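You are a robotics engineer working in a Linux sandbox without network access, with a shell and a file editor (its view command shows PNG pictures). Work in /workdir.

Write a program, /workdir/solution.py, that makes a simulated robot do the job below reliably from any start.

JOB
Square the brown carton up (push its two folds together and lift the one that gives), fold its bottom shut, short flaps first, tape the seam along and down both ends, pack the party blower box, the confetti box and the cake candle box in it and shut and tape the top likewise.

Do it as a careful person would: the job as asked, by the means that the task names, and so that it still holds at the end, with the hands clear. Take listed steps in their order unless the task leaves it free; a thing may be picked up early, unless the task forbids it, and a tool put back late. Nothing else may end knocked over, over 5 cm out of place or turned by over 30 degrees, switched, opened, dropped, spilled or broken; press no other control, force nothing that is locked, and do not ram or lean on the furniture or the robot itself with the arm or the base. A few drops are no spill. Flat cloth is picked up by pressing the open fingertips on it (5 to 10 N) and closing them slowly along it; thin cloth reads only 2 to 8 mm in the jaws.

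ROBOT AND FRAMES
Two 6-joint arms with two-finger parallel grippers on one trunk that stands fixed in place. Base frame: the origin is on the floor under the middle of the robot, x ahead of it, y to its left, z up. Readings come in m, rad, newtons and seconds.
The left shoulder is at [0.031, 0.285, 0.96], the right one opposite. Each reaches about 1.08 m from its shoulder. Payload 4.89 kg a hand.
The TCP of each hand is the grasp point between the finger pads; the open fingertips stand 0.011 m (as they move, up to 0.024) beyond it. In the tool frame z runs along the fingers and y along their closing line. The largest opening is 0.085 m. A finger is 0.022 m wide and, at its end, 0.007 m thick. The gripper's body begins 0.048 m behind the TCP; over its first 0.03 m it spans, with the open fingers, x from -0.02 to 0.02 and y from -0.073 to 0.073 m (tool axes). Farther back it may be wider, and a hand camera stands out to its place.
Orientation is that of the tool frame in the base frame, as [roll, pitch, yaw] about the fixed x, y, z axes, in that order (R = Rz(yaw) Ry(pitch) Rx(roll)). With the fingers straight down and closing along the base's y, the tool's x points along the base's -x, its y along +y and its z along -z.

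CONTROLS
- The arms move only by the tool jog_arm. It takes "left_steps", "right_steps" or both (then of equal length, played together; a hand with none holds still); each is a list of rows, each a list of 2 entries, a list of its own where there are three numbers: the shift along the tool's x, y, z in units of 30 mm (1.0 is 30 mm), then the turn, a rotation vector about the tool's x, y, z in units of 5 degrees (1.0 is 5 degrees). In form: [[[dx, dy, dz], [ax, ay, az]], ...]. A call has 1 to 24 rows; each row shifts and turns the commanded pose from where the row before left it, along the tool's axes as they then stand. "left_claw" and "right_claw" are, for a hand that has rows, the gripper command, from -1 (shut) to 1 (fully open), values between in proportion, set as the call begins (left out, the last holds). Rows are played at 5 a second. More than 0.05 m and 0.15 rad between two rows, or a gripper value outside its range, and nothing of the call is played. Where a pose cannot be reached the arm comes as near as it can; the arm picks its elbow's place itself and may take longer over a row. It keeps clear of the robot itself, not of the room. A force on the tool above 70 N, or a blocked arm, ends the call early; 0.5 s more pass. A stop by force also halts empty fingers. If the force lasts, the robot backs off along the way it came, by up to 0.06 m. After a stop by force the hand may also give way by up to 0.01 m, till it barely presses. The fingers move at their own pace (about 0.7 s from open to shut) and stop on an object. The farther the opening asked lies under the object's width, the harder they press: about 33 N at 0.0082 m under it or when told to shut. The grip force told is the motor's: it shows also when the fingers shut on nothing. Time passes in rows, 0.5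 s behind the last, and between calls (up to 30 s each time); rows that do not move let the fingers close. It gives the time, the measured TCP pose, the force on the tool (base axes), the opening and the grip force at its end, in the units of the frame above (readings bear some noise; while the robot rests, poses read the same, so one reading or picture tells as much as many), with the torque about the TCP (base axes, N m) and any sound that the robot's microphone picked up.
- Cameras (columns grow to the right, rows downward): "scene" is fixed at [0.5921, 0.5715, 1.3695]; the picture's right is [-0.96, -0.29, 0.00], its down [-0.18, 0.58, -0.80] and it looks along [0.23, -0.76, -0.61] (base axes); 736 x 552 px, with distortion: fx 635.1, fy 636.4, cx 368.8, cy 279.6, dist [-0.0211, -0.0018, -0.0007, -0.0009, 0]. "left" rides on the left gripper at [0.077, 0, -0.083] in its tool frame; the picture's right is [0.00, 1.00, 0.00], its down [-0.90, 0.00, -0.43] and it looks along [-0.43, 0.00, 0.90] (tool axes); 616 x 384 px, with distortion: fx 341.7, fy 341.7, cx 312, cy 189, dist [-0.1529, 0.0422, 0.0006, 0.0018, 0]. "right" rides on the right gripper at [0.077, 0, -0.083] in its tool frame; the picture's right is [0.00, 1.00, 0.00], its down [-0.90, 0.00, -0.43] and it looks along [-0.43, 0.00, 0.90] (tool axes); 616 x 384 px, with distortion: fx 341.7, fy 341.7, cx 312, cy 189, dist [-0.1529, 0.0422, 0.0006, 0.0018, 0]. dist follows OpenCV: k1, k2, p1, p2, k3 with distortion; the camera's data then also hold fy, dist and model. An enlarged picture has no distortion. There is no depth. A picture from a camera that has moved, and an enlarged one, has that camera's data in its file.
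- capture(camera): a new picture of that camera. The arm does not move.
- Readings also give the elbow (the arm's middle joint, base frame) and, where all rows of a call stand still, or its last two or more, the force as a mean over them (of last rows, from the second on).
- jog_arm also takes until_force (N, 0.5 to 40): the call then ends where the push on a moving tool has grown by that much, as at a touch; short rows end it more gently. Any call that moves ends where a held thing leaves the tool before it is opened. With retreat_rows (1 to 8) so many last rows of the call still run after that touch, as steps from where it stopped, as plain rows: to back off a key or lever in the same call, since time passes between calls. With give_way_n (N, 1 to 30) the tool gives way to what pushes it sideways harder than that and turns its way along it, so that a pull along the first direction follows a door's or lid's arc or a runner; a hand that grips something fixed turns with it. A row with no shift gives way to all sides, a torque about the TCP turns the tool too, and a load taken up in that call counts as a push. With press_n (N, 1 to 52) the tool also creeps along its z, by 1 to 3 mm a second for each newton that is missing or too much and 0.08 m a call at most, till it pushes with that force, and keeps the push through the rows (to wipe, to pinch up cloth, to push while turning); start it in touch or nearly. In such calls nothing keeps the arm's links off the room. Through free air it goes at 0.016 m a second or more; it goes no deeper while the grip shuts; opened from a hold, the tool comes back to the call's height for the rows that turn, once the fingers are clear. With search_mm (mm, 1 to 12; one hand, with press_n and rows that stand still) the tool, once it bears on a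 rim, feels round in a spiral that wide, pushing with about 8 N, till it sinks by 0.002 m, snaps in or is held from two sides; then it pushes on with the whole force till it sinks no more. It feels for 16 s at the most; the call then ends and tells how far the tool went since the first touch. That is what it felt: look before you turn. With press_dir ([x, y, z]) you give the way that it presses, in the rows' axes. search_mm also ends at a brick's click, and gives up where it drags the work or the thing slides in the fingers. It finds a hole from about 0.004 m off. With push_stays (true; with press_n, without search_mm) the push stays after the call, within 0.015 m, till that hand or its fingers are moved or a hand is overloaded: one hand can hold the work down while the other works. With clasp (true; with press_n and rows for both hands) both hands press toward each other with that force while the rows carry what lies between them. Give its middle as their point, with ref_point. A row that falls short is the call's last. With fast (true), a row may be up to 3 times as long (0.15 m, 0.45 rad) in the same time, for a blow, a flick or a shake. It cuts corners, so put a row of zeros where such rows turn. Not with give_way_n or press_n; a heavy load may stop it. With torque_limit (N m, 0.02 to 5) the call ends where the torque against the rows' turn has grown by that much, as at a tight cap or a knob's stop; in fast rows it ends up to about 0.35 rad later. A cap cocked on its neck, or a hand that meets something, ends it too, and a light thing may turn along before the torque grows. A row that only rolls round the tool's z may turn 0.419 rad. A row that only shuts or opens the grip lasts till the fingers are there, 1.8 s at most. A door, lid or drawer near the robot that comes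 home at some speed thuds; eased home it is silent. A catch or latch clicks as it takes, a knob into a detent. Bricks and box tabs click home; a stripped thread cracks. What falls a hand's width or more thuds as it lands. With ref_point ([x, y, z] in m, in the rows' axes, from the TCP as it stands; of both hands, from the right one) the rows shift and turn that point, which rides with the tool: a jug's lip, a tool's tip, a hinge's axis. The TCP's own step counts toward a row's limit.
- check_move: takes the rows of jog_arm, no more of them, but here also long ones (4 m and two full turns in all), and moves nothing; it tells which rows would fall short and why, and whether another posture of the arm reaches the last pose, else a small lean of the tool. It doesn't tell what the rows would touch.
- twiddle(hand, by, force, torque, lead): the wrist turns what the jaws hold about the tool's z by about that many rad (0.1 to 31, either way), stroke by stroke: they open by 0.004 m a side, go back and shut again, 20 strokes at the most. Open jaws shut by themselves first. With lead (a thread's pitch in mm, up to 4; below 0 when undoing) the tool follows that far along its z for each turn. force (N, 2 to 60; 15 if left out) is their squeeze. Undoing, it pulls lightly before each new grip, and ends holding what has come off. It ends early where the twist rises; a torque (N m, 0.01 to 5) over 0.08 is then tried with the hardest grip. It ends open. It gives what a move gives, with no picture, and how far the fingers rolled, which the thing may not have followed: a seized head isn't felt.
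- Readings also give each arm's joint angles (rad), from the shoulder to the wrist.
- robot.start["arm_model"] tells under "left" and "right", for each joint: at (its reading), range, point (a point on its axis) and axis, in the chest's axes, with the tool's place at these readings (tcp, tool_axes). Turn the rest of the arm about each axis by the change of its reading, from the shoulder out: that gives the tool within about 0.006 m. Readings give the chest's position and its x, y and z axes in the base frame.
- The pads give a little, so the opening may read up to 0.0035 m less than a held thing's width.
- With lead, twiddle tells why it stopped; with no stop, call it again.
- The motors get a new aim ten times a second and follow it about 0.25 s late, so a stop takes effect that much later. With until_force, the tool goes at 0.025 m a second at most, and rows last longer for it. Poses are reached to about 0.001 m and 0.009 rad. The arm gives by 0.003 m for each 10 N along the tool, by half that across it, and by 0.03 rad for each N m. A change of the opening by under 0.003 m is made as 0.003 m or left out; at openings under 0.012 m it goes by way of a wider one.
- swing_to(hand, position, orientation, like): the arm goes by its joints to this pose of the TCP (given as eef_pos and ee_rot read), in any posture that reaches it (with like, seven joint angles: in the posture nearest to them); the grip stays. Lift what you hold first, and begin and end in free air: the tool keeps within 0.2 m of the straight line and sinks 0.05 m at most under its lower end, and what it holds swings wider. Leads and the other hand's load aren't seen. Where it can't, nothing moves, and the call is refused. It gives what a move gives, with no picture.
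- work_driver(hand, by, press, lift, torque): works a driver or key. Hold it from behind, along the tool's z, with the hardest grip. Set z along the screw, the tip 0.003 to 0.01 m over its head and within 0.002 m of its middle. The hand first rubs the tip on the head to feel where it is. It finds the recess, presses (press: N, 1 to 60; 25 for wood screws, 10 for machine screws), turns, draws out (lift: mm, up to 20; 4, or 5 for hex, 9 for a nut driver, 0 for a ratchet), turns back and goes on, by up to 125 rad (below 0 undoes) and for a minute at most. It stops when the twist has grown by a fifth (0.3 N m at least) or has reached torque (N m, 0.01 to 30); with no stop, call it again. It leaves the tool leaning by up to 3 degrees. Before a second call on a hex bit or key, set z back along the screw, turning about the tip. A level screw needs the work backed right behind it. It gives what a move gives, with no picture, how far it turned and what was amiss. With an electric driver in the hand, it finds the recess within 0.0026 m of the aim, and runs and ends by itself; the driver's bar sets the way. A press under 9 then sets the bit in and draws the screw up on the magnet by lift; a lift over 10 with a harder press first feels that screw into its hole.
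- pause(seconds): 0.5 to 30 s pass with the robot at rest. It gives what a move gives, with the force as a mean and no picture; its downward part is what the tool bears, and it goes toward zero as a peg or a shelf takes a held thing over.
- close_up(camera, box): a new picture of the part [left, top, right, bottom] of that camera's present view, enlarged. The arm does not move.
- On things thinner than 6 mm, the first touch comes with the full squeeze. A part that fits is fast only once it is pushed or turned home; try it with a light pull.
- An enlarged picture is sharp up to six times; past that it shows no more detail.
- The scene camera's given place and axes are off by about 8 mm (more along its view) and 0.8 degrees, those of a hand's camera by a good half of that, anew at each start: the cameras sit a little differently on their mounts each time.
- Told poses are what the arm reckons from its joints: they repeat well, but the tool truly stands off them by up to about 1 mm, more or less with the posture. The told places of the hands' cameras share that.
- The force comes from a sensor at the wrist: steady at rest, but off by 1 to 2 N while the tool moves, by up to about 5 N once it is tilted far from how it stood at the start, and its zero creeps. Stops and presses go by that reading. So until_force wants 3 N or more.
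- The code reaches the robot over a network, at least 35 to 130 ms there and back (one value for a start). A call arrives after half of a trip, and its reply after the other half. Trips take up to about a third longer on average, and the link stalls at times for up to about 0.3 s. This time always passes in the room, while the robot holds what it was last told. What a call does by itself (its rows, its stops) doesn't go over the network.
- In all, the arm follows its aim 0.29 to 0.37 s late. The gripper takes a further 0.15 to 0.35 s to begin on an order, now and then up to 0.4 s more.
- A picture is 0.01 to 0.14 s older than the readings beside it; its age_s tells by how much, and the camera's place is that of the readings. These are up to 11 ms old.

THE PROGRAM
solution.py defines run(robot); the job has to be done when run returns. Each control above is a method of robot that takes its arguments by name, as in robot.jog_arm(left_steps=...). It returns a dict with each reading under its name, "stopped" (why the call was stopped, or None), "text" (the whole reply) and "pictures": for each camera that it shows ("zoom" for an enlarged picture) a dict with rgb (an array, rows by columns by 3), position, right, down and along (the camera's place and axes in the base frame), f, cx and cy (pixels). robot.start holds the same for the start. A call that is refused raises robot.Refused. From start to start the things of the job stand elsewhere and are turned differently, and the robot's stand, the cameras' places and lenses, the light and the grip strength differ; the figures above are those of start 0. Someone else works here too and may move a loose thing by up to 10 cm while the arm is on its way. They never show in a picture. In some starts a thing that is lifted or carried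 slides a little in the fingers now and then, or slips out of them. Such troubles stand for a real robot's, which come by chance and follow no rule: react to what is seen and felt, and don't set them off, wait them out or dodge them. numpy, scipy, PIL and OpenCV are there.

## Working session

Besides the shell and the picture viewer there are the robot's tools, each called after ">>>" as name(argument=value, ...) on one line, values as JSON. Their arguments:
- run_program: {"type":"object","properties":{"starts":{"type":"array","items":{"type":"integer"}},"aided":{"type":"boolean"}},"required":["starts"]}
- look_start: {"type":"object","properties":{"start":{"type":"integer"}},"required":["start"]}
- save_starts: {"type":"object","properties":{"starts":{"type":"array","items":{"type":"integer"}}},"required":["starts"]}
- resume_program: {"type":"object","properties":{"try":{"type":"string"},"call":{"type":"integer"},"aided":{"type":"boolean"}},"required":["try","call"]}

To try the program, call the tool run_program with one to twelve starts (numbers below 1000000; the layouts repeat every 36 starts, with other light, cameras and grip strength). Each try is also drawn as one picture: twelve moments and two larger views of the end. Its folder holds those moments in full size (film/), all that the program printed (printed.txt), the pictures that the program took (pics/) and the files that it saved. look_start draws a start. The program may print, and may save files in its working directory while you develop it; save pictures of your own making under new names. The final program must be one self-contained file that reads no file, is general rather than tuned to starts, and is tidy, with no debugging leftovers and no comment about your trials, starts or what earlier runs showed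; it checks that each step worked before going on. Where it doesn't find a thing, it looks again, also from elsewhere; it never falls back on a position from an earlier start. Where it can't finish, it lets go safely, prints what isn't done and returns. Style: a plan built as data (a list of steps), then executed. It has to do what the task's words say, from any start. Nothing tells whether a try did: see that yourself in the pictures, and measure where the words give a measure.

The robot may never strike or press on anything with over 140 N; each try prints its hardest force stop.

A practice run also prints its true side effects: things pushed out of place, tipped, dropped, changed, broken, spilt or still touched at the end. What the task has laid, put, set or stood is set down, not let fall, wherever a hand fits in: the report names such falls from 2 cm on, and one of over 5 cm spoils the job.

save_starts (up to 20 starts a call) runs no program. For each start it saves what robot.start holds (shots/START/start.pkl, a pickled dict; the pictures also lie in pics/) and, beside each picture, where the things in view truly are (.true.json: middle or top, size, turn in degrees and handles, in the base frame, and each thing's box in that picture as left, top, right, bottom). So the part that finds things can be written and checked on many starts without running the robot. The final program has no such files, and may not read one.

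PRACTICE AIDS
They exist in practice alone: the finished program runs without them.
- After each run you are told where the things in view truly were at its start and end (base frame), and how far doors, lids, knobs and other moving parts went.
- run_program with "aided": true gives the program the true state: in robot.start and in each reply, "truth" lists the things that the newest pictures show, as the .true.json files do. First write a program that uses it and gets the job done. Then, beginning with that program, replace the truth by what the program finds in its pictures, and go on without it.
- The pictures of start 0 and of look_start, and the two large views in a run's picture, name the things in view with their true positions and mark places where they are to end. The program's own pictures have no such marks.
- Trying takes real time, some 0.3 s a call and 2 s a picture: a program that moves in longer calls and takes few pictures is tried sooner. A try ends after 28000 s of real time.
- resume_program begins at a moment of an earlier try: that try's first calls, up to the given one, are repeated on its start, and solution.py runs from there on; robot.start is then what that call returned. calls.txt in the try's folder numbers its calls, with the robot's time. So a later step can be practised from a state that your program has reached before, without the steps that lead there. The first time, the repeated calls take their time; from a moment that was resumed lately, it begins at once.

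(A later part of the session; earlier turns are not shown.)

```bash
cd /workdir; cat src/d_vision.py
```

```text
# ---------------------------------------------------------------- seeing

CORNERS = np.array(list(product((-1.0, 1.0), repeat=3)))
TABLE_MIDDLE = CORNERS * (0.15, 0.42, 0) + (0.84, -0.18, TABLE)
# The table's colour as the logarithms of red to green, of blue to green and of green; the things' by hue and strength.
MINT = (-0.19, -0.05, 5.25)
TINTS = {"party blower box": (181, 11, 0.4, 0.55), "confetti box": (-83, 11, 0.4, 0.55), "cake candle box": (35, 10, 0.15, 0.25),
         "tape": (-58, 16, 0.58, 0.72)}


def ramp(value, low, high):
    return np.clip((value - low) / (high - low), 0, 1)


def corners_of(block):
    return apply(block.pose, CORNERS * block.half)


def sample(image, pixels):
    """An image's values at (column, row) places, given as an array of rows by columns by 2."""
    return cv2.remap(image, pixels.astype(np.float32), None, cv2.INTER_LINEAR)


# How far a hand camera sits off its told place (m, degrees), and a matrix that weighs changes of that.
Mount = namedtuple("Mount", "error weight")
TOLD_MOUNT = Mount(np.zeros(6), np.diag(1 / np.array([0.004] * 3 + [0.45] * 3)))


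class View:
    """A picture without its distortion. Its colours are told by hue, strength and light.

    The table is the gauge for them: its colour here is added to the swatches, those of this camera's earlier pictures.
    """

    def __init__(self, picture, swatches):
        self.told = self.pose = pose_of(picture["position"], np.column_stack([picture[axis] for axis in ("right", "down", "along")]))
        lens = np.array([[picture["f"], 0, picture["cx"]], [0, picture.get("fy", picture["f"]), picture["cy"]], [0, 0, 1]])
        self.focal, self.centre = 0.92 * picture["f"], lens[:2, 2]
        wider = np.array([[self.focal, 0, self.centre[0]], [0, self.focal, self.centre[1]], [0, 0, 1]])
        layers = np.dstack([picture["rgb"], np.ones(picture["rgb"].shape[:2])]).astype(np.float32)
        layers = cv2.undistort(layers, lens, np.array(picture.get("dist", np.zeros(5)), float), None, wider)
        self.rgb = cv2.GaussianBlur(layers[..., :3], (0, 0), 0.7)
        red, green, blue = np.log(self.rgb + 4).transpose(2, 0, 1)
        u, v = red - green, blue - green
        mint = (u + v < -0.13) & (u > -0.42) & (np.abs(v) < 0.22) & (green > 4.2) & (self.cover([TABLE_MIDDLE]) > 0)
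        if mint.mean() > 0.02:
            swatches.append((np.median(u[mint]), np.median(v[mint]), np.percentile(green[mint], 75)))
        gauge = np.median(swatches or [MINT], axis=0)
        u, v = u - gauge[0] + MINT[0], v - gauge[1] + MINT[1]
        self.hue, self.strength, self.light = np.degrees(np.arctan2(v, u)), np.hypot(u, v), green - gauge[2]
        black = ramp(self.light, -1.0, -1.3) * ramp(self.strength, 0.25, 0.15)
        self.telling = np.float32(cv2.erode(np.float32(layers[..., 3] > 0.99), np.ones((5, 5))) * (1 - black))
        self.screen = 0

    def remounted(self, error):
        """The same picture for a camera that sits off its told place by that much."""
        view = copy(self)
        view.pose = self.told @ shift(*error[:3]) @ turn(*error[3:])
        return view

    def screened(self, blocks):
        """The same picture, in which nothing speaks against a thing where these blocks may hide it."""
        view = copy(self)
        view.screen = self.cover([corners_of(block) for block in blocks])
        return view

    def pixels(self, points):
        local = apply(inverse(self.pose), points)
        return local[..., :2] / np.maximum(local[..., 2:], 0.01) * self.focal + self.centre

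    def on_level(self, pixels, height, frame=np.eye(4)):
        """Where the rays through these pixels meet that height of a frame."""
        pose = inverse(frame) @ self.pose
        rays = np.insert((np.asarray(pixels) - self.centre) / self.focal, 2, 1, axis=-1) @ pose[:3, :3].T
        return pose[:3, 3] + rays * (height - pose[2, 3]) / np.minimum(rays[..., 2:], -1e-3)

    def cover(self, solids):
        """The mask of the picture that these convex solids, each given by its corners, would fill."""
        mask = np.zeros(self.rgb.shape[:2], np.uint8)
        pixels = np.clip(self.pixels(np.vstack(solids)) * 8, -30000, 30000).astype(np.int32)
        for part in np.split(pixels, np.cumsum([len(solid) for solid in solids])[:-1]):
            cv2.fillConvexPoly(mask, cv2.convexHull(part), 1, shift=3)
        return mask

    def tinted(self, hue, width, weak, strong):
        return ramp(np.abs(wrap(self.hue - hue)), 1.4 * width, width) * ramp(self.strength, weak, strong)

    def colour(self, name):
        """How much each pixel has the colour of that thing, from 0 to 1."""
        if name == "table":
            return self.tinted(-162, 22, 0.08, 0.13) * ramp(self.strength, 0.5, 0.38)
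        if name == "board":
            return self.tinted(-62, 18, 0.12, 0.17) * ramp(self.strength, 0.42, 0.34) * ramp(self.light, -0.7, -0.5)
        if name == "carton":
            return self.tinted(-55, 22, 0.2, 0.3) * (1 - ramp(self.strength, 0.42, 0.33) * ramp(self.light, -0.5, -0.35))
        if name == "gun":
            return np.maximum(self.colour("tape"), self.tinted(-4, 14, 0.3, 0.5))
        return self.tinted(*TINTS[name])

    def evidence(self, name):
        """Maps that are 1 where a pixel speaks for that thing, -1 against it and 0 where it tells nothing; a box's second is for its label."""
        own = self.colour(name)
        if name in BOXES:
            table = self.colour("table") * ramp(self.light, 0.15, 0.05)
            against = np.maximum.reduce([self.colour(other) for other in ("board", "carton", *BOXES) if other != name] + [table])
        else:
            against = np.maximum(self.colour("table"), 0.15) if name == "board" else 1.0
        body = np.float32((own - (1 - own) * against * (1 - self.screen)) * self.telling)
        return [body, -body - np.float32(0.5 * own)] if name in BOXES else [body]


def sought_at(name, place):
    """Whether the thing may lie there: over the table, and a box not on the tape gun's side."""
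    return 0.53 < place[0] < 1.15 and (-0.38 if name in BOXES else -0.9) < place[1] < 0.5


def blobs(views, name, height, most=3):
    """Where the largest patches of a thing's colour lie, taken to be at that height."""
    places = []
    for view in views:
        mask = cv2.morphologyEx(np.uint8(view.colour(name) * view.telling > 0.5), cv2.MORPH_CLOSE, np.ones((9, 9)))
        _, _, stats, centres = cv2.connectedComponentsWithStats(mask)
        largest = [k for k in 1 + np.argsort(-stats[1:, cv2.CC_STAT_AREA])[:most] if stats[k, cv2.CC_STAT_AREA] > 60]
        places += [view.on_level(centres[k], height)[:2] for k in largest]
    return [place for place in places if sought_at(name, place)]


Fit = namedtuple("Fit", "thing score match")
HUB, HANDLE_FRONT = np.array([-0.1035, 0.059, 0.024]), -0.1655
SOLIDS = {"gun": [CORNERS * (0.066, 0.011, 0.018) + (-0.229, 0.033, 0),
                  np.array([HUB + (ROLL * cos(angle), ROLL * sin(angle), z) for angle in range(0, 360, 12) for z in (0, -0.048)])],
          "board": [CORNERS * BOARD / 2]}


def solids_of(name, thing):
    """For each map of a thing's evidence, the convex solids that should cover it."""
    if name == "carton":
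        return [[corners_of(plate) for plate in thing.plates()]]
    if name in BOXES:
        body, label = corners_of(box_block(name, thing)), apply(thing, CORNERS * BOXES[name] * (0.42, 0.23, 0.23))
        return [[body], [label * (1, 1, 0) + UP * body[:, 2].max()]]
    return [[apply(thing, solid) for solid in SOLIDS[name]]]


def fit_shape(views, name, placed, starts, steps, tries=3):
    """Climbs from the best starts to the values for which the thing, as placed(values) has it, covers the most evidence.

    The match is the share of its picture that has its colour, in the second best view or the only one.
    """
    maps = [view.evidence(name) for view in views]

    def tally(values, views=views, maps=maps):
        shape = solids_of(name, placed(values))
        masks = [(image, view.cover(solids)) for view, layers in zip(views, maps) for image, solids in zip(layers, shape)]
        return sum(cv2.mean(image, mask)[0] * cv2.countNonZero(mask) for image, mask in masks)

    def climb(values):
        best, scale = tally(values), 1.0
        while scale > 0.04:
            before = best
            for step in np.vstack([np.diag(steps), -np.diag(steps)]) * scale:
                while (score := tally(values + step)) > best:
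                    values, best = values + step, score
            scale *= 0.5 if best == before else 1.0
        matches = [tally(values, [view], [[np.maximum(layers[0], 0)]]) / max(400.0, tally(values, [view], [[view.telling]]))
                   for view, layers in zip(views, maps)]
        return Fit(placed(values), best, min(sorted(matches)[-2:], default=0.0))
    starts = sorted(np.array(starts, float), key=lambda values: -tally(values))
    return max((climb(values) for values in starts[:tries]), key=lambda fit: fit.score, default=Fit(None, 0.0, 0.0))


def steepness(view, pixels, normals, reach):
    """Along lines through the pixels, in half pixels: their places, and how fast the colour changes there."""
    lines = pixels[:, None] + np.arange(-reach, reach + 0.1, 0.5)[:, None] * normals[:, None]
    return lines, np.linalg.norm(sample(view.rgb, lines + 0.7 * normals[:, None]) - sample(view.rgb, lines - 0.7 * normals[:, None]), axis=2)


def outline_marks(view, plates, reach):
    """Points on the carton's outline as (plate, place in it), with their normals and where the picture has that edge."""
    marks, normals = [], []
    for index, plate in enumerate(plates):
        seen = view.pixels(corners_of(plate))
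        hull = cv2.convexHull(np.float32(seen), returnPoints=False).ravel()
        for a, b in zip(hull, np.roll(hull, -1)):
            side = seen[b] - seen[a]
            for share in np.arange(4, np.hypot(*side) - 4, 4) / np.hypot(*side):
                marks.append((index, *(CORNERS[a] + share * (CORNERS[b] - CORNERS[a])) * plate.half))
                normals.append(unit((side[1], -side[0])))
    marks, normals = np.array(marks), np.array(normals)
    lines, steep = steepness(view, view.pixels(marked_points(plates, marks)), normals, reach)
    brown, beside = np.float32(view.colour("carton")), 2.5 * normals[:, None]
    step = sample(brown, lines - beside) - sample(brown, lines + beside)
    rows, best = np.arange(len(marks)), np.argmax(steep * ramp(step, 0.3, 0.7), axis=1)
    around = np.clip(best[:, None] + np.arange(-2, 3), 0, steep.shape[1] - 1)
    pull = steep[rows[:, None], around] - steep[rows[:, None], around].min(axis=1, keepdims=True) + 1e-6
    edges = np.einsum("nk,nkd->nd", pull / pull.sum(axis=1, keepdims=True), lines[rows[:, None], around])
    outside = lines[:, [steep.shape[1] // 2]] + beside
    bare = sample(view.cover([corners_of(plate) for plate in plates]), outside)[:, 0] == 0
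    told = sample(view.telling, outside + beside)[:, 0] > 0.8
    good = bare & told & (step[rows, best] > 0.6)
    return marks[good], normals[good], edges[good], np.sum(bare & told)


def marked_points(plates, marks):
    poses = np.array([plate.pose for plate in plates])[marks[:, 0].astype(int)]
    return np.einsum("nij,nj->ni", poses[:, :3, :3], marks[:, 1:]) + poses[:, :3, 3]


def fit_outline(views, carton, mount):
    """Fits the carton's outline and with it the camera's mount. Returns both and the share of the outline that shows."""
    first = np.array([carton.x, carton.y, carton.heading, carton.corner, *carton.flaps])
    slack = np.array([0.02, 0.02, 5, 5 if carton.corner > 10 else 0.1, 2, 2, 2, 2])

    def shaped(values):
        return replace(carton, x=values[0], y=values[1], heading=values[2], corner=values[3], flaps=tuple(values[4:8]))

    def misses(values):
        plates = shaped(values).plates()
        return np.concatenate([np.sum((view.remounted(values[8:]).pixels(marked_points(plates, marks)) - edges) * normals, axis=1)
                               for view, (marks, normals, edges, _) in zip(views, found)])

    def residuals(values):
        miss = misses(values)
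        soft = np.sign(miss) * np.sqrt(np.log1p((miss / 0.8) ** 2)) * 0.5
        return np.concatenate([soft, (values[:8] - first) / slack, mount.weight @ (values[8:] - mount.error)])
    values = np.concatenate([first, mount.error])
    for reach in (9, 5, 3):
        found = [outline_marks(view.remounted(values[8:]), shaped(values).plates(), reach) for view in views]
        result = least_squares(residuals, values, x_scale=np.concatenate([slack, [0.004] * 3, [0.45] * 3]), ftol=1e-4)
        values = result.x
    spread = np.linalg.inv(result.jac.T @ result.jac)[8:, 8:]
    share = np.sum(np.abs(misses(values)) < 1.5) / max(100, sum(marks[3] for marks in found))
    return shaped(values), Mount(values[8:], np.linalg.cholesky(np.linalg.inv(spread)).T), share


def hidden(view, points, blocks):
    """Which points lie behind one of the blocks."""
    behind = np.zeros(len(points), bool)
    for block in blocks:
        eye, way = apply(inverse(block.pose), view.pose[:3, 3]), (points - view.pose[:3, 3]) @ block.pose[:3, :3] + 1e-9
        a, b = (-block.half - eye) / way, (block.half - eye) / way
        enter = np.minimum(a, b).max(axis=1)
        behind |= (enter < np.maximum(a, b).min(axis=1)) & (enter < 0.99)
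    return behind


def fit_flaps(views, carton):
    """Tries each flap at all folds, for the one where its free edge shows and the card's colour is covered best."""
    maps = [view.evidence("carton")[0] for view in views]

    def folded(wall, fold):
        return replace(carton, flaps=carton.flaps[:wall] + (fold,) + carton.flaps[wall + 1:])

    def score(wall, fold):
        plates = folded(wall, fold).plates()
        solids, flap = [corners_of(plate) for plate in plates], plates.pop(3 * wall + 1)
        edge = apply(flap.pose, np.linspace((-0.9, 0, 1), (0.9, 0, 1), 24) * flap.half)
        total = -0.04 * abs(fold - carton.flaps[wall])
        for view, image in zip(views, maps):
            pixels = view.pixels(edge)
            normals = np.tile(unit((pixels[-1] - pixels[0])[::-1] * (1, -1)), (len(edge), 1))
            lines, steep = steepness(view, pixels, normals, 2)
            contrast = (steep / (sample(view.rgb, lines).mean(axis=2) + 15)).max(axis=1)
            shown = ~hidden(view, edge, plates) & (sample(view.telling, lines).max(axis=1) > 0.5)
            total += np.sum(np.clip(contrast / 0.15 - 1, -1, 1)[shown]) + np.sum(image * view.cover(solids)) / 60
        return total
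    for wall, folds in ((FRONT, range(-60, 92, 3)), (BACK, range(-60, 92, 3)), (LEFT, range(-21, 130, 3)), (RIGHT, range(-21, 130, 3))):
        carton = folded(wall, max([carton.flaps[wall], *map(float, folds)], key=lambda fold: score(wall, fold)))
    return carton


def find_carton(views, guess, mount, starts):
    """The carton near the guess or one of these (x, y, heading), as fit_outline gives it."""
    def shaped(values):
        return replace(guess, x=values[0], y=values[1], heading=values[2], corner=float(np.clip(values[3], 2, 178)))
    starts = [(guess.x + x, guess.y + y, guess.heading) for x, y in product((0, -0.06, 0.06), repeat=2)] + list(starts)
    carton = fit_shape(views, "carton", shaped, [(*start, guess.corner) for start in starts], (0.012, 0.012, 5, 6), tries=2).thing
    if not carton.lying and min(carton.flaps) < 80:
        carton = fit_flaps(views, carton)
    return fit_outline(views, carton, mount)


def find_table(views):
    """The x of the table's near edge and the y of its left end."""
    xs, ys = np.arange(0.4, 0.8, 0.0025), np.arange(-0.5, 0.4, 0.005)
    grid = np.stack([*np.meshgrid(xs, ys), np.full((len(ys), len(xs)), TABLE)], axis=-1)
    maps = [np.float32((2 * np.maximum(view.colour("table"), view.colour("carton")) - 1) * view.telling) for view in views]
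    votes = np.sign(sum(sample(image, view.pixels(grid)) for view, image in zip(views, maps)))
    edge = np.argmin(np.cumsum(votes[ys < 0.2].sum(axis=0)))
    return xs[edge], ys[np.argmax(np.cumsum(np.percentile(votes[:, edge:edge + 28], 70, axis=1)))]


def find_resting(views, name, rests, places):
    """The best fit of a thing that lies in one of these rests near one of these (x, y, heading)."""
    fits = [fit_shape(views, name, lambda values: flat_pose(*values) @ rest, places, (0.008, 0.008, 6)) for rest in rests]
    return max(fits, key=lambda fit: fit.score)


def all_ways(places, period=180):
    return [(x, y, heading) for x, y in places for heading in range(0, period, 20)]


def search(views, name, rests, period=180):
    """The best fit of a thing at any group of patches of its colour."""
    places, fits = blobs(views, name, TABLE + 0.03), [Fit(None, 0.0, 0.0)]
    while places:
        near = [np.linalg.norm(place - places[0]) < 0.12 for place in places]
        fit = find_resting(views, name, rests, all_ways(compress(places, near), period))
        if sought_at(name, fit.thing[:2, 3]):
            fits.append(fit)
        places = list(compress(places, np.logical_not(near)))
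    return max(fits, key=lambda fit: fit.score * min(fit.match, 0.3))


def box_rests(name, floor):
    """A box flat and on its side, at that height over the table."""
    return [shift(z=floor + BOXES[name][2] / 2), shift(z=floor + BOXES[name][1] / 2) @ turn(x=90)]


# Flat, upside down, on its edge with the roll down and with the roll up.
GUN_RESTS = [shift(z=height) @ turn(y=nod) @ turn(x=roll) @ shift(*-GUN_MIDDLE)
             for height, nod, roll in ((GUN_HEIGHT, 0, 0), (GUN_HEIGHT, 0, 180), (0.0526, -20.7, -90), (0.047, -6.6, 90))]


def box_slide(view, name, tool, in_hand):
    """How far a held box lies along its length from where it was gripped."""
    fit = fit_shape([view], name, lambda values: tool @ in_hand @ shift(values[0], 0, values[1]) @ turn(y=values[2]),
                    [(x, 0, nod) for x, nod in product(np.arange(-0.03, 0.031, 0.01), (0, -8, 8))], (0.003, 0.003, 2))
    return (inverse(tool @ in_hand) @ fit.thing)[0, 3] if fit.match > 0.3 else 0.0


def gun_marks(view, gun):
    """Pixels on the dark ring round the held gun's hub, and on the front of its handle."""
    spokes = view.pixels(apply(gun, [HUB + np.outer(np.linspace(0.024, 0.052, 200), (cos(angle), sin(angle), 0)) for angle in range(90, 271, 10)]))
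    light = cv2.GaussianBlur(sample(view.rgb.sum(axis=2), spokes), (41, 1), 5)
    lines = view.pixels(apply(gun, [np.linspace((-0.185, y, 0.018), (-0.145, y, 0.018), 200) for y in (0.03, 0.033, 0.036)]))
    red = sample(np.float32(view.tinted(-4, 14, 0.3, 0.5)), lines)
    return (spokes[np.arange(len(spokes)), light.argmin(axis=1)], lines[np.arange(len(lines)), np.cumsum(red - 0.5, axis=1).argmax(axis=1)])


def gun_gauge(view, gun, marks):
    """What these marks measure on a gun in that pose: the ring's radii and where the handle ends."""
    ring, front = (view.on_level(pixels, height, gun) for pixels, height in zip(marks, (HUB[2], 0.018)))
    return np.concatenate([np.linalg.norm(ring - HUB, axis=1), front[:, 0]])


def slid_gun(view, tool, in_hand, gauge, slack=(0.006, 0.003, 0.006, 5)):
    """The gun in the tool frame after a slide between the pads, for which it measures that gauge, and how far it misses.

    The pads' sideways give is fitted too, but left out of the result.
    """
    def slid(values):
        return shift(*values[:3]) @ turn(y=values[3]) @ in_hand

    def residuals(values):
        return np.concatenate([(gun_gauge(view, tool @ slid(values), marks) - gauge) / 0.0004, values / slack])
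    values = np.zeros(4)
    for _ in range(3):
        marks = gun_marks(view, tool @ slid(values))
        values = least_squares(residuals, values, x_scale=slack, loss="soft_l1").x
    return slid(values * (1, 0, 1, 1)), 0.0004 * np.median(np.abs(residuals(values)))


def tape_gaps(views, carton):
    """The parts of the seam, and of the walls under its ends, on which none of these views shows tape."""
    top, end = carton.rim + CARD / 2, LONG / 2 + CARD / 2
    parts = {f"stretch {k + 1} of the seam": (np.linspace((0, y - 0.015, top), (0, y + 0.015, top), 9), UP) for k, y in enumerate((-0.08, -0.04, 0, 0.04, 0.08))}
    for name, way in (("the left end", 1), ("the right end", -1)):
        parts[name] = (np.linspace((0, way * end, top - 0.014), (0, way * end, top - 0.034), 9), (0, way, 0))

    def shows(view, line, normal):
        strips = apply(carton.frame, [line + (x, 0, 0) for x in (-0.007, 0.007, -0.052, 0.052)])
        if unit(view.pose[:3, 3] - strips.mean(axis=(0, 1))) @ carton.frame[:3, :3] @ normal < 0.3:
            return False
        strength, light = (np.median(sample(image, view.pixels(strips)), axis=1) for image in (view.strength, view.light))
        return np.all((strength[:2] > strength[2:].min() + 0.2) | (light[:2] > light[2:].max() + 0.25))
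    return [name for name, part in parts.items() if not any(shows(view, *part) for view in views)]
```

```bash
cd /workdir; cat src/e_job.py src/g_main.py
```

```text
# ---------------------------------------------------------------- looking

CAMERA = pose_of((0.077, 0, -0.083), np.column_stack([(0, 1, 0), unit((-0.903, 0, -0.43)), unit((-0.43, 0, 0.903))]))
# Two rounds of views over the table: hand, target, and azimuth and elevation of the camera from there.
SURVEYS = ([("left", (0.80, 0.17), 180, 72), ("left", (0.80, 0.05), 115, 58), ("left", (0.80, 0.10), -125, 62),
            ("right", (0.78, -0.48), 180, 72), ("right", (0.80, -0.10), -150, 66), ("right", (0.78, -0.28), -105, 56),
            ("right", (0.78, -0.33), 125, 62)],
           [("left", (0.70, 0.20), 140, 78), ("left", (0.74, -0.05), 75, 66), ("left", (0.72, -0.20), 150, 84),
            ("right", (0.72, -0.22), -130, 84), ("right", (0.72, -0.58), -140, 70), ("right", (0.86, -0.52), 150, 60)])
FLAT_CARTON = Carton(0.8, -0.2, 0.0)
LEAST_SHARE, LEAST_MATCH = 0.56, 0.2


def view_pose(target, azimuth, elevation, distance):
    """The tool pose whose camera sees the target from there, clear of the fingers."""
    out = np.array([cos(azimuth), sin(azimuth), 0])
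    along = -out * cos(elevation - 5) - UP * sin(elevation - 5)
    right = np.cross(out, UP)
    eye = np.asarray(target) + distance * (out * cos(elevation) + UP * sin(elevation))
    return pose_of(eye, np.column_stack([right, np.cross(along, right), along])) @ inverse(CAMERA)


class Job:
    """What the steps share: the arms, the cameras and what is known of the things."""

    def __init__(self, robot):
        self.robot, self.world = robot, World()
        self.arms = Arms(robot, self.world.obstacles)
        self.mounts = dict.fromkeys(HANDS, TOLD_MOUNT)
        self.swatches = {hand: [] for hand in HANDS}
        self.put_down = self.gauge = None
        self.survey_turn = 0

    def view(self, hand):
        picture = self.robot.capture(camera=hand)["pictures"][hand]
        return View(picture, self.swatches[hand]).remounted(self.mounts[hand].error)

    def look(self, hand, target, azimuth, elevation, distance):
        """A list with the view of the target from there, or from as near there as the arm gets; empty if it gets nowhere near."""
        offsets = sorted(product((0, 15, -15, 30, -30, 50, -50), (0, 10, -10, 20), (0, 0.06)), key=lambda o: abs(o[0]) + 1.5 * abs(o[1]) + 300 * o[2])
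        for round_, up, away in offsets:
            pose = view_pose(target, azimuth + round_, min(88, elevation + up), distance + away)
            if self.arms.fits(hand, pose, 0.03):
                self.arms.travel(hand, pose, grip=0.085)
                return [self.view(hand)]
        return []

    def survey(self):
        """Finds all the things of the job, from a second round of views if one is missing, and from other sides after a failure."""
        views = {hand: [] for hand in HANDS}
        for places in SURVEYS:
            for hand, (x, y), azimuth, elevation in places:
                self.arms.retire(other_than(hand))
                views[hand] += self.look(hand, (x, y, TABLE), azimuth + self.survey_turn, elevation, 0.48)
            missing = self.find_things(views["left"], views["right"])
            if missing is None:
                self.survey_turn = 0
                return
        self.survey_turn = wrap(self.survey_turn + 25, 90)
        raise Trouble(f"the {missing} is not to be seen")

    def find_things(self, left, right):
        """Notes where these views show the things. Returns the name of the first that they do not show."""
        world = self.world
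        states = [world.carton or FLAT_CARTON] + world.other_states
        starts = [(x, y, states[0].heading + turned) for x, y in blobs(right, "carton", TABLE + states[0].middle) for turned in (-30, 0, 30)]
        if not self.note_carton(right, states, starts):
            return "carton"
        right = [view.remounted(self.mounts["right"].error) for view in right]
        views = [view.screened(world.carton.plates()) for view in left + right]
        if world.edge is None:
            world.edge, world.left_end = find_table(views)
        gun = search(right, "gun", GUN_RESTS, 360)
        boxes = {name: search(views, name, box_rests(name, BOARD[2])[:1]) for name in BOXES if name not in world.packed}
        for name, fit in {"gun": gun, **boxes}.items():
            if fit.match < LEAST_MATCH:
                return name
        near = [fit.thing for fit in boxes.values()] + ([] if world.board is None else [world.board])
        board = find_resting(views, "board", [shift(z=BOARD[2] / 2)], all_ways(pose[:2, 3] for pose in near))
        if board.match < LEAST_MATCH:
            return "board"
        world.gun, world.board = gun.thing, board.thing
        for name, fit in boxes.items():
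            world.boxes[name] = find_resting(views, name, box_rests(name, world.floor_under(fit.thing))[:1], [place_of(fit.thing)]).thing
        return None

    def note_carton(self, views, states, starts=()):
        """Takes the carton to be in the state that these views of the right hand bear out best, if they bear out any."""
        carton, mount, share = max((find_carton(views, state, self.mounts["right"], starts) for state in states), key=lambda found: found[2])
        if share > LEAST_SHARE:
            self.world.carton, self.world.other_states, self.mounts["right"] = carton, [], mount
        return share > LEAST_SHARE

    def see_carton(self, guess, *other_states, keep_left=False):
        """Finds the carton, which should be as guessed but may be in one of the other states. Returns the views."""
        self.world.carton, self.world.other_states = guess, list(other_states)
        if not keep_left:
            self.arms.retire("left")
        sides = ((-175, 60), (-110, 55)) if guess.lying else ((guess.heading - 125, 52), (guess.heading + 170, 62))
        for round_, up, away in ((0, 0, 0), (-20, 8, 0.07)):
            views = [view for azimuth, elevation in sides
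                     for view in self.look("right", guess.block.pose[:3, 3], azimuth + round_, elevation + up, (0.48 if guess.lying else 0.44) + away)]
            if views and self.note_carton(views, [guess, *other_states]):
                return views
        raise Trouble("the carton is not as it should be")

    def see_gun(self):
        """Takes a closer look at the tape gun on the table."""
        last = self.world.gun @ shift(*GUN_MIDDLE)
        views = self.look("right", apply(self.world.gun, (-0.185, 0.04, 0)), 180, 76, 0.38)
        fit = find_resting(views, "gun", GUN_RESTS, [place_of(last)])
        if fit.match < LEAST_MATCH or apart(last, fit.thing @ shift(*GUN_MIDDLE))[0] > 0.04:
            raise Trouble("the tape gun is not where it should be")
        self.world.gun = fit.thing

    def see_box(self, hand, name):
        """Takes a closer look at a box from where the hand hovers over it."""
        last = self.world.boxes[name]
        fit = find_resting([self.view(hand)], name, box_rests(name, self.world.floor_under(last)), [place_of(last)])
        if fit.match < LEAST_MATCH or apart(last, fit.thing)[0] > 0.022:
            raise Trouble(f"the {name} is not where it should be")
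        self.world.boxes[name] = fit.thing

    def gauge_gun(self):
        """Notes how the gun that has just been gripped shows in the hand."""
        view, gun = self.view("right"), self.arms.pose("right") @ inverse(GUN_GRIP)
        self.gauge = gun_gauge(view, gun, gun_marks(view, gun))
        if abs(self.gauge[-1] - HANDLE_FRONT) > 0.009:
            raise Trouble("the tape gun's handle is not gripped at the right place")

    def grip_on_gun(self, most_swivel):
        """The hand's pose in the held gun's frame, with any slide since it was gripped."""
        gripped = inverse(GUN_GRIP)
        in_hand, miss = slid_gun(self.view("right"), self.arms.pose("right"), gripped, self.gauge)
        far, angle = apart(gripped, in_hand)
        if miss > 0.0015 or angle > most_swivel:
            raise Trouble("the tape gun has swivelled in the fingers")
        return inverse(in_hand) if far > 0.005 else GUN_GRIP


# ---------------------------------------------------------------- the plan

# After a setback the robot lets go, looks at everything afresh and goes on from so many steps back.
Step = namedtuple("Step", "name act back", defaults=[0])
MOST_SETBACKS = 8


def shutting(end):
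    return [Step(f"fold the {end}'s short flaps", fold_short_flaps),
            Step(f"fold the {end}'s long flaps", fold_long_flaps),
            Step(f"tape the {end}", tape_seam),
            Step(f"put the tape gun back after the {end}", put_gun_back),
            Step(f"check the {end}'s tape", check_tape, back=2)]


PLAN = [
    Step("lay the flat carton ready", lay_ready),
    Step("square the carton up", square_up, back=1),
    Step("stand it up, bottom on top", stand_up),
    Step("make it stay square", true_up, back=1),
    *shutting("bottom"),
    Step("tip the carton on its side", tip_over),
    Step("stand it on its bottom", stand_up),
    Step("spread the long flaps", spread_long_flaps),
    *(Step("pack the " + name, partial(pack, name=name)) for name in BOXES),
    *shutting("top"),
    Step("take the hands away", lambda job: job.arms.retire(*HANDS)),
]


def make_safe(job):
    """Returns whether the hands could be emptied and taken away."""
    for _ in range(3):
        try:
            let_go(job)
            return True
        except Exception as trouble:
            print(f"While letting go: {trouble}.")
    return False


def run(robot):
    job, number, setbacks, unsure = Job(robot), 0, Counter(), True
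    while number < len(PLAN):
        step = PLAN[number]
        try:
            if unsure:
                job.survey()
            job.note(step.name)
            step.act(job)
            number, unsure = number + 1, False
        except Exception as trouble:
            print(f"Setback while trying to {step.name}: {trouble}.")
            setbacks[step.name] += 1
            if not make_safe(job) or setbacks[step.name] > MOST_SETBACKS:
                print("Not done: " + "; ".join(rest.name for rest in PLAN[number:]) + ".")
                return
            number, unsure = number - step.back, True
    print("The carton is packed and taped.")
```

```bash
cd /workdir; sed -n 1,340p src/f_steps.py
```

```text
# ---------------------------------------------------------------- opening the carton

WORK_HEADING = 50.0
OPENED, STOOD_CORNER = 25.0, 53.0
PINCH_DEPTH = 0.012
TIP_HEADING, TIP_LEAN, TIP_PITCH = 30.0, 30.0, 50.0


def sides(poses):
    """Turns a list of {hand: pose} into {hand: list of poses}."""
    return {hand: [pair[hand] for pair in poses] for hand in poses[0]}


def best_place(job, carton, places, room):
    """Of (x, y, heading, cost), the cheapest place that leaves this room beside the other things."""
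    def cost(place):
        block = carton.at(flat_pose(*place[:3])).block
        gaps = [min(gap_between(block, thing) for thing in things) for things in (job.world.left_things(), job.world.right_things())]
        return place[3] + sum(200 * max(0.0, want - gap) ** 2 / want for want, gap in zip(room, gaps))
    return flat_pose(*min(places, key=cost)[:3])


def fold_pose(frame, way, y, z=0.0, lean=0.0):
    """The open fingers against the lying carton's left (way 1) or right (way -1) fold."""
    return frame @ aim((0, y, z + 0.003 + 0.011 * sin(lean)), (0, -way * sin(lean), -cos(lean)), (0, way, 0), fingertip(0.05))


def flat_place(job):
    """Where the flat carton leaves room for a hand at each fold, in reach of both."""
    world, fold, places = job.world, (LONG + SHORT) / 2 + 0.023, []
    for x, y, heading in product(np.arange(0.755, 0.84, 0.025), np.arange(-0.38, -0.09, 0.01), (0, -10, 10)):
        frame = flat_pose(x, y, heading)
        left = [joints_for("left", fold_pose(frame, 1, fold - advance, 0, lean)) for advance, lean in ((0.055, 0), (0.11, 20))]
        if x > world.edge + 0.1 and all(angles is not None and angles[2] > 0.4 for angles in left):
            room = min(room_for_hand(fold_pose(frame, way, way * fold), world.left_things() + world.right_things()) for way in (1, -1))
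            places.append((x, y, heading, abs(y + 0.25) + 2 * abs(x - 0.78) + 0.005 * abs(heading) + 20 * max(0.0, 0.02 - room)))
    return best_place(job, world.carton, places, (0.03, 0.03))


def lay_ready(job):
    """Slides the flat carton to where both hands can get at its folds."""
    arms, world = job.arms, job.world
    for _ in range(5):
        carton, goal = world.carton, flat_place(job)
        far, angle = apart(carton.frame, goal)
        if carton.corner > OPENED or (far < 0.015 and angle < 4):
            return

        def tips(frame, height):
            return {"left": aim(apply(frame, (-0.07, 0.14, height)), (0.3, -0.3, -1), (-1, 0, 0), fingertip(0) + 0.004),
                    "right": aim(apply(frame, (-0.02, -0.14, height)), (0, 0, -1), (-1, 0, 0), fingertip(0))}
        for hand, pose in tips(carton.frame, 0.07).items():
            arms.travel(hand, pose, grip=0)
        arms.follow(**tips(carton.frame, 0.02))
        arms.push(11, 0.03, left=-UP, right=-UP)
        sunk = {hand: arms.aimed[hand][2, 3] - pose[2, 3] for hand, pose in tips(carton.frame, 0).items()}
        way = [tips(blend(carton.frame, goal, share), 0) for share in np.linspace(0, 1, 7)[1:]]
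        arms.follow(step=0.012, rest=1, **{hand: [shift(z=sunk[hand]) @ pose for pose in poses] for hand, poses in sides(way).items()})
        arms.nudge(left=0.07 * UP, right=0.07 * UP)
        job.see_carton(carton.at(goal))
    raise Trouble("the flat carton does not come to lie ready")


def square_up(job):
    """Pushes the two folds together and lifts the one that gives till the walls stand square."""
    arms, carton = job.arms, job.world.carton
    if carton.corner > OPENED:
        return
    frame, across = carton.frame, carton.frame[:3, 1]
    fold = LONG / 2 + carton.skew + 0.011
    for hand, way in zip(HANDS, (1, -1)):
        arms.travel(hand, fold_pose(frame, way, way * (fold + 0.012), 0.1), grip=0.05)
    arms.approach(left=fold_pose(frame, 1, fold + 0.012), right=fold_pose(frame, -1, -fold - 0.012))
    arms.push(7, 0.03, left=-across, right=across)
    left, right = (apply(inverse(frame), arms.pose(hand)[:3, 3])[1] for hand in HANDS)

    def folds(corner, squeeze):
        closed = SHORT * (1 - cos(corner))
        advance = min(closed, 0.08)
        return {"left": fold_pose(frame, 1, left - advance - squeeze, 0, np.clip((corner - 35) / 2, 0, 20)),
                "right": fold_pose(frame, -1, right + closed - advance + squeeze, SHORT * (sin(corner) - sin(carton.corner)))}
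    arms.follow(step=0.008, **folds(carton.corner, 0.0145))
    rise = [(4, 0.0145), (7, 0.01), (11, 0.0065), (18, 0.0035), (30, 0.001)] + [(corner, 0) for corner in range(40, 91, 10)]
    arms.follow(step=0.008, swing=3.5, **sides([folds(*stage) for stage in rise if stage[0] > carton.corner]))
    back = [folds(corner, 0)["right"] for corner in range(80, 39, -10)]
    arms.follow(step=0.015, right=back + [shift(*-0.025 * across) @ back[-1], shift(*-0.035 * across + 0.08 * UP) @ back[-1]])
    arms.nudge(left=0.02 * across + 0.01 * UP)
    arms.nudge(left=0.05 * across + 0.16 * UP)
    floor = left - 0.011 - 0.08 - LONG / 2
    job.see_carton(carton.at(frame @ shift(y=floor - SHORT / 2 * cos(42)), corner=42.0))
    if job.world.carton.corner <= OPENED:
        raise Trouble("the carton has not opened")


def pinch_pose(carton, lean=0.0, back=0.0):
    """The hand on the middle of the back wall's flap, leaning outward."""
    point = (carton.half_depth, -carton.skew, WALL / 2 + FLAP - PINCH_DEPTH + back)
    return carton.body @ aim(point, (-sin(lean), 0, -cos(lean)), (0, -1, 0))


def pinch(job, pose, free):
    """Takes the flap with the right hand, coming from a free pose."""
    arms = job.arms
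    arms.travel("right", free, grip=0.055)
    arms.approach(right=pose)
    arms.take("right", 0, 0.0015, 0.014, "the flap")
    job.world.held.add("carton")


def let_go_of_flap(job):
    job.arms.release("right", 0.05)
    job.arms.follow(right=job.arms.aimed["right"] @ shift(z=-0.07))
    job.world.held.discard("carton")


def work_place(job):
    """Where the standing carton is in reach of both hands, clear of the other things and of a hand that takes a box."""
    world = job.world
    standing = replace(world.carton, corner=90.0, lying=False, flaps=(0.0,) * 4)
    x, places = max(0.7, world.edge + 0.1), []
    for y in np.arange(-0.32, -0.17, 0.01):
        spread = standing.at(flat_pose(x, y, WORK_HEADING), flaps=(-36.0, 0.0, -36.0, 0.0)).plates()
        rooms = [max(room_for_hand(grip, spread) for grip in box_grips(name, box)[:2]) for name, box in world.boxes.items()]
        places.append((x, y, WORK_HEADING, abs(y + 0.2) + 5 * standing.sealed * max(0.0, 0.025 - min(rooms))))
    return best_place(job, standing, places, (0.035, 0.03))


def stand_up(job):
    """Takes the carton by its back wall's flap, the roof's as it lies, and stands it at the work place with that flap on top."""
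    arms, world, carton = job.arms, job.world, job.world.carton
    goal = carton.at(work_place(job), lying=False, corner=max(carton.corner, STOOD_CORNER))

    def stands_there():
        far, angle = apart(world.carton.frame, goal.frame)
        return not world.carton.lying and far < 0.035 and angle < 12
    if stands_there():
        return
    lean = (16 if carton.sealed else 22) * carton.lying
    start = shift(z=0.004 * carton.lying) @ pinch_pose(carton, lean)
    pinch(job, start, shift(*0.06 * carton.body[:3, 2]) @ start)
    world.other_states = [goal]
    hand, half = inverse(carton.block.pose) @ pinch_pose(carton), carton.block.half

    def hanging(frame, pitch):
        """The hand's pose where the carton, tipped up by that much, hangs just clear of the things on the table."""
        return frame @ shift(z=half[0] * cos(pitch) + half[2] * sin(pitch) + 0.03) @ turn(y=pitch - 90) @ hand
    midway, first = blend(carton.frame, replace(goal, heading=carton.heading).frame, 0.7), lean if carton.lying else 90
    way = [hanging(blend(carton.frame, midway, share), first + (90 - first) * share) for share in np.linspace(0, 1, 9)]
    arms.follow(step=0.02, swing=4.5, right=way + [shift(z=0.03) @ pinch_pose(goal)], rest=2)
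    arms.follow(step=0.003, until=4, right=shift(z=-0.003) @ pinch_pose(goal))
    let_go_of_flap(job)
    job.see_carton(goal, carton)
    if not stands_there():
        raise Trouble("the carton does not stand at the work place")


def fork_pose(carton, back=0.0):
    """The left hand's open fingers astride the corner between the front wall and the left wall."""
    half = carton.corner / 2
    inward = np.array([sin(half), -cos(half), 0])
    depth = (0.015 * cos(half) - CARD / 2) / sin(half) - back
    point = np.array([-carton.half_depth, LONG / 2 + carton.skew, 0.02]) + depth * inward
    return carton.body @ aim(point, inward * sin(58) - UP * cos(58), -inward, fingertip(0.03) - 0.007)


def true_up(job):
    """Shears the standing carton past square so that it springs back to square."""
    arms, farthest = job.arms, 130.0
    for _ in range(4):
        carton = job.world.carton
        if carton.corner > 85:
            return
        pinch(job, pinch_pose(carton), pinch_pose(carton, back=0.07))
        arms.travel("left", fork_pose(carton, 0.07), grip=0.03)
        arms.approach(left=fork_pose(carton, 0.008))

        def stages(start, end):
            return sides([{"left": fork_pose(replace(carton, corner=corner)), "right": pinch_pose(replace(carton, corner=corner), back=0.002)}
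                          for corner in np.linspace(start, end, 12)])
        arms.follow(step=0.012, rest=2, **stages(carton.corner, farthest))
        arms.follow(step=0.015, **stages(farthest, 90))
        arms.follow(left=fork_pose(replace(carton, corner=90.0), 0.08))
        let_go_of_flap(job)
        job.see_carton(replace(carton, corner=90.0))
        farthest = min(150.0, farthest + 1.3 * (90 - job.world.carton.corner))
    raise Trouble("the carton does not stay square")


# ---------------------------------------------------------------- folding the flaps

def flap_pose(carton, wall, fold, radius, lean, sway=0.0, face=1):
    """The shut fingertips on the outer (face 1) or inner (face -1) side of a flap that is folded so far."""
    out = np.array([(-1, 0, 0), (0, 1, 0), (1, 0, 0), (0, -1, 0)][wall], float)
    hinge = out * SHORT / 2 + UP * carton.rim if wall in (FRONT, BACK) else out * LONG / 2 + UP * (carton.rim - 0.004)
    normal = face * (out * cos(fold) + UP * sin(fold))
    along = -UP - out * sin(lean) / cos(lean) - np.cross(UP, out) * sin(sway) / cos(sway)
    bulk = 0.002 + np.abs(normal @ aim((0, 0, 0), along, out)[:3, :2]) @ (0.01, 0.006)
    return carton.frame @ aim(hinge + radius * (UP * cos(fold) - out * sin(fold)) + bulk * normal, along, out, fingertip(0))


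def sweep_flaps(job, pair, folds):
    """Brings both hands down to the first fold, takes them through the others and lifts them off."""
    arms = job.arms
    for hand, pose in pair(folds[0]).items():
        arms.travel(hand, pose @ shift(z=-0.045), grip=0)
    arms.approach(**pair(folds[0]))
    for start, end in zip(folds, folds[1:]):
        arms.follow(step=0.015, rest=1, **sides([pair(fold) for fold in np.linspace(start, end, 2 + int(abs(end - start) / 7))]))
    arms.follow(**{hand: arms.aimed[hand] @ shift(z=-0.05) for hand in HANDS})


def spread_long_flaps(job):
    """Bends both long flaps outward, so that the hand and its camera fit in between. Holding the front one keeps the light carton in place."""
    arms = job.arms
    for farthest in ((-66, -70), (-72, -82)):
        carton = job.world.carton

        def pair(front, back):
            held = aim((0, 0, FLAP - PINCH_DEPTH), (0, -sin(12), -cos(12)), (0, 1, 0))
            return {"left": flap_pose(carton, BACK, back, 0.06, 20, 25, face=-1),
                    "right": carton.frame @ shift(-SHORT / 2, 0, carton.rim) @ turn(y=front) @ held}
        front, back = carton.flaps[FRONT], carton.flaps[BACK]
        first = pair(front, back + 22)
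        pinch(job, first["right"], first["right"] @ shift(z=-0.06))
        arms.travel("left", first["left"] @ shift(z=-0.045), grip=0)
        arms.approach(left=first["left"])
        for start, end in (((front, back - 5), farthest), (farthest, (-32, -32))):
            arms.follow(step=0.015, swing=5, rest=1, **sides([pair(*folds) for folds in np.linspace(start, end, 9)]))
        arms.follow(left=arms.aimed["left"] @ shift(z=-0.06))
        let_go_of_flap(job)
        job.see_carton(replace(carton, flaps=(-33.0, carton.flaps[LEFT], -33.0, carton.flaps[RIGHT])))
        if max(job.world.carton.flaps[FRONT], job.world.carton.flaps[BACK]) < -20:
            return
    raise Trouble("the long flaps do not stay spread")


def fold_short_flaps(job):
    """Folds both short flaps well into the carton, so that they spring back to level."""
    for deepest in (165, 172, 172):
        carton = job.world.carton

        def pair(fold):
            return {"left": flap_pose(carton, LEFT, fold, 0.058, np.clip(165 - fold, 5, 25)),
                    "right": flap_pose(carton, RIGHT, fold, 0.058, np.interp(fold, (20, 80, 130, 160), (3, 14, 14, 5)))}
        sweep_flaps(job, pair, (min(carton.flaps[LEFT], carton.flaps[RIGHT], 60) - 22, deepest, 70))
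        job.see_carton(replace(carton, flaps=(carton.flaps[FRONT], 92.0, carton.flaps[BACK], 92.0)))
        if min(job.world.carton.flaps[LEFT], job.world.carton.flaps[RIGHT]) > 83:
            return
    raise Trouble("the short flaps do not stay down")


def fold_long_flaps(job):
    """Folds both long flaps down on the short ones; they spring half way back."""
    carton = job.world.carton

    def pair(fold):
        return {"left": flap_pose(carton, BACK, fold, 0.05, 25, 30), "right": flap_pose(carton, FRONT, fold, 0.05, 25)}
    sweep_flaps(job, pair, (min(carton.flaps[FRONT], carton.flaps[BACK]) - 24, 95, 30))
    job.see_carton(replace(carton, flaps=(45.0, carton.flaps[LEFT], 45.0, carton.flaps[RIGHT])))
    if min(job.world.carton.flaps[FRONT], job.world.carton.flaps[BACK]) < 28:
        raise Trouble("the long flaps are not folded")


# ---------------------------------------------------------------- taping

TAPE_DOWN, GUN_LIFT = 0.058, 0.14


def gets_down_to(job, grip, height):
    """Whether the right hand can come down to this grip from that height."""
    world = job.world
    things = world.carton.plates() + world.boxes_besides(None)
    return reaches("right", [shift(z=share * height) @ grip for share in (1, 0.5, 0)]) and room_for_hand(grip, things) > 0


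def working_grip(job):
    """The grip to tape with, twisted a little where the arm's reach needs that, or None if the gun does not lie ready for it."""
    gun = job.world.gun
    nominal = gun @ GUN_GRIP
    grips = (shift(*nominal[:3, 3]) @ turn(z=twist) @ pose_of(axes=nominal[:3, :3]) for twist in sorted(range(-14, 15), key=abs))
    return next((grip for grip in grips if gets_down_to(job, grip, GUN_LIFT)), None) if gun[2, 2] > 0.7 else None


def grip_gun(job, grip, in_gun, widths, height, place):
    """Grips the gun, so that the hand has that pose in the gun's frame, to be set down at that place."""
    arms, world = job.arms, job.world
    opening = min(0.085, widths[1] + 0.032)
    arms.travel("right", shift(z=height) @ grip, grip=opening)
    arms.follow(right=shift(z=0.07) @ grip)
    arms.approach(right=grip)
    arms.take("right", 0, *widths, "the tape gun")
    world.held.add("gun")
    arms.load["right"] = np.column_stack([apply(inverse(in_gun), GUN_BALLS[:, :3]), GUN_BALLS[:, 3]])

    def put_down():
        arms.travel("right", shift(z=height) @ place @ in_gun)
        if not arms.follow(step=0.005, until=10, right=shift(z=0.015) @ place @ in_gun):
            arms.follow(step=0.003, until=5, right=shift(z=-0.01) @ place @ in_gun)
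        arms.release("right", opening)
        world.held.discard("gun")
        world.gun = world.gun_home
        drawn = arms.aimed["right"] @ shift(z=-0.04)
        arms.follow(step=0.015, right=[drawn, shift(z=0.06) @ drawn])
    job.put_down = put_down


def take_gun(job):
    world, grip = job.world, working_grip(job)
    if grip is None:
        raise Trouble("the tape gun does not lie ready")
    if world.gun_home is None:
        world.gun_home = grip @ inverse(GUN_GRIP)
    grip_gun(job, grip, GUN_GRIP, (0.019, 0.028), GUN_LIFT, world.gun_home)
    job.gauge_gun()
    job.arms.follow(step=0.02, right=shift(z=GUN_LIFT) @ grip)


def fetch_gun(job):
    """Brings a fallen gun back to its place. One that stands on its edge is taken by its roll, and leant over till it settles on its side."""
    gun, place, height = job.world.gun, job.world.gun_home, 0.08
    if gun[2, 2] < -0.7:
        raise Trouble("the tape gun lies upside down")
    point, widths, tilts = apply(gun, GUN_HOLD[:3, 3]), (0.019, 0.028), (30, 15, 0, -15)
    if gun[2, 2] < 0.7:
        point, widths, tilts = apply(gun, (-0.112, HUB[1], 0)) + 0.036 * UP, (0.044, 0.062), (0, 15, -15, 30, -30)
        edge, lean = (-ROLLER, 40) if gun[2, 1] > 0 else (HUB[1] + ROLL, -40)
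        place = place @ shift(0, edge, -GUN_HEIGHT) @ turn(x=lean) @ shift(0, -edge, GUN_HEIGHT)
    level = flat_pose(*point[:2], heading_of(gun), point[2])
    for sway, tilt, spin in product((0, 12, -12), tilts, (0, 180)):
        hand = turn(y=-tilt) @ turn(x=180) @ turn(z=spin)
        grip, in_gun = level @ turn(x=sway) @ hand, inverse(gun) @ level @ hand
        if gets_down_to(job, grip, height) and gets_down_to(job, place @ in_gun, height):
            grip_gun(job, grip, in_gun, widths, height, place)
            job.arms.follow(step=0.02, right=shift(z=height) @ grip)
            job.put_down()
            return
    raise Trouble("the tape gun is out of reach")
```

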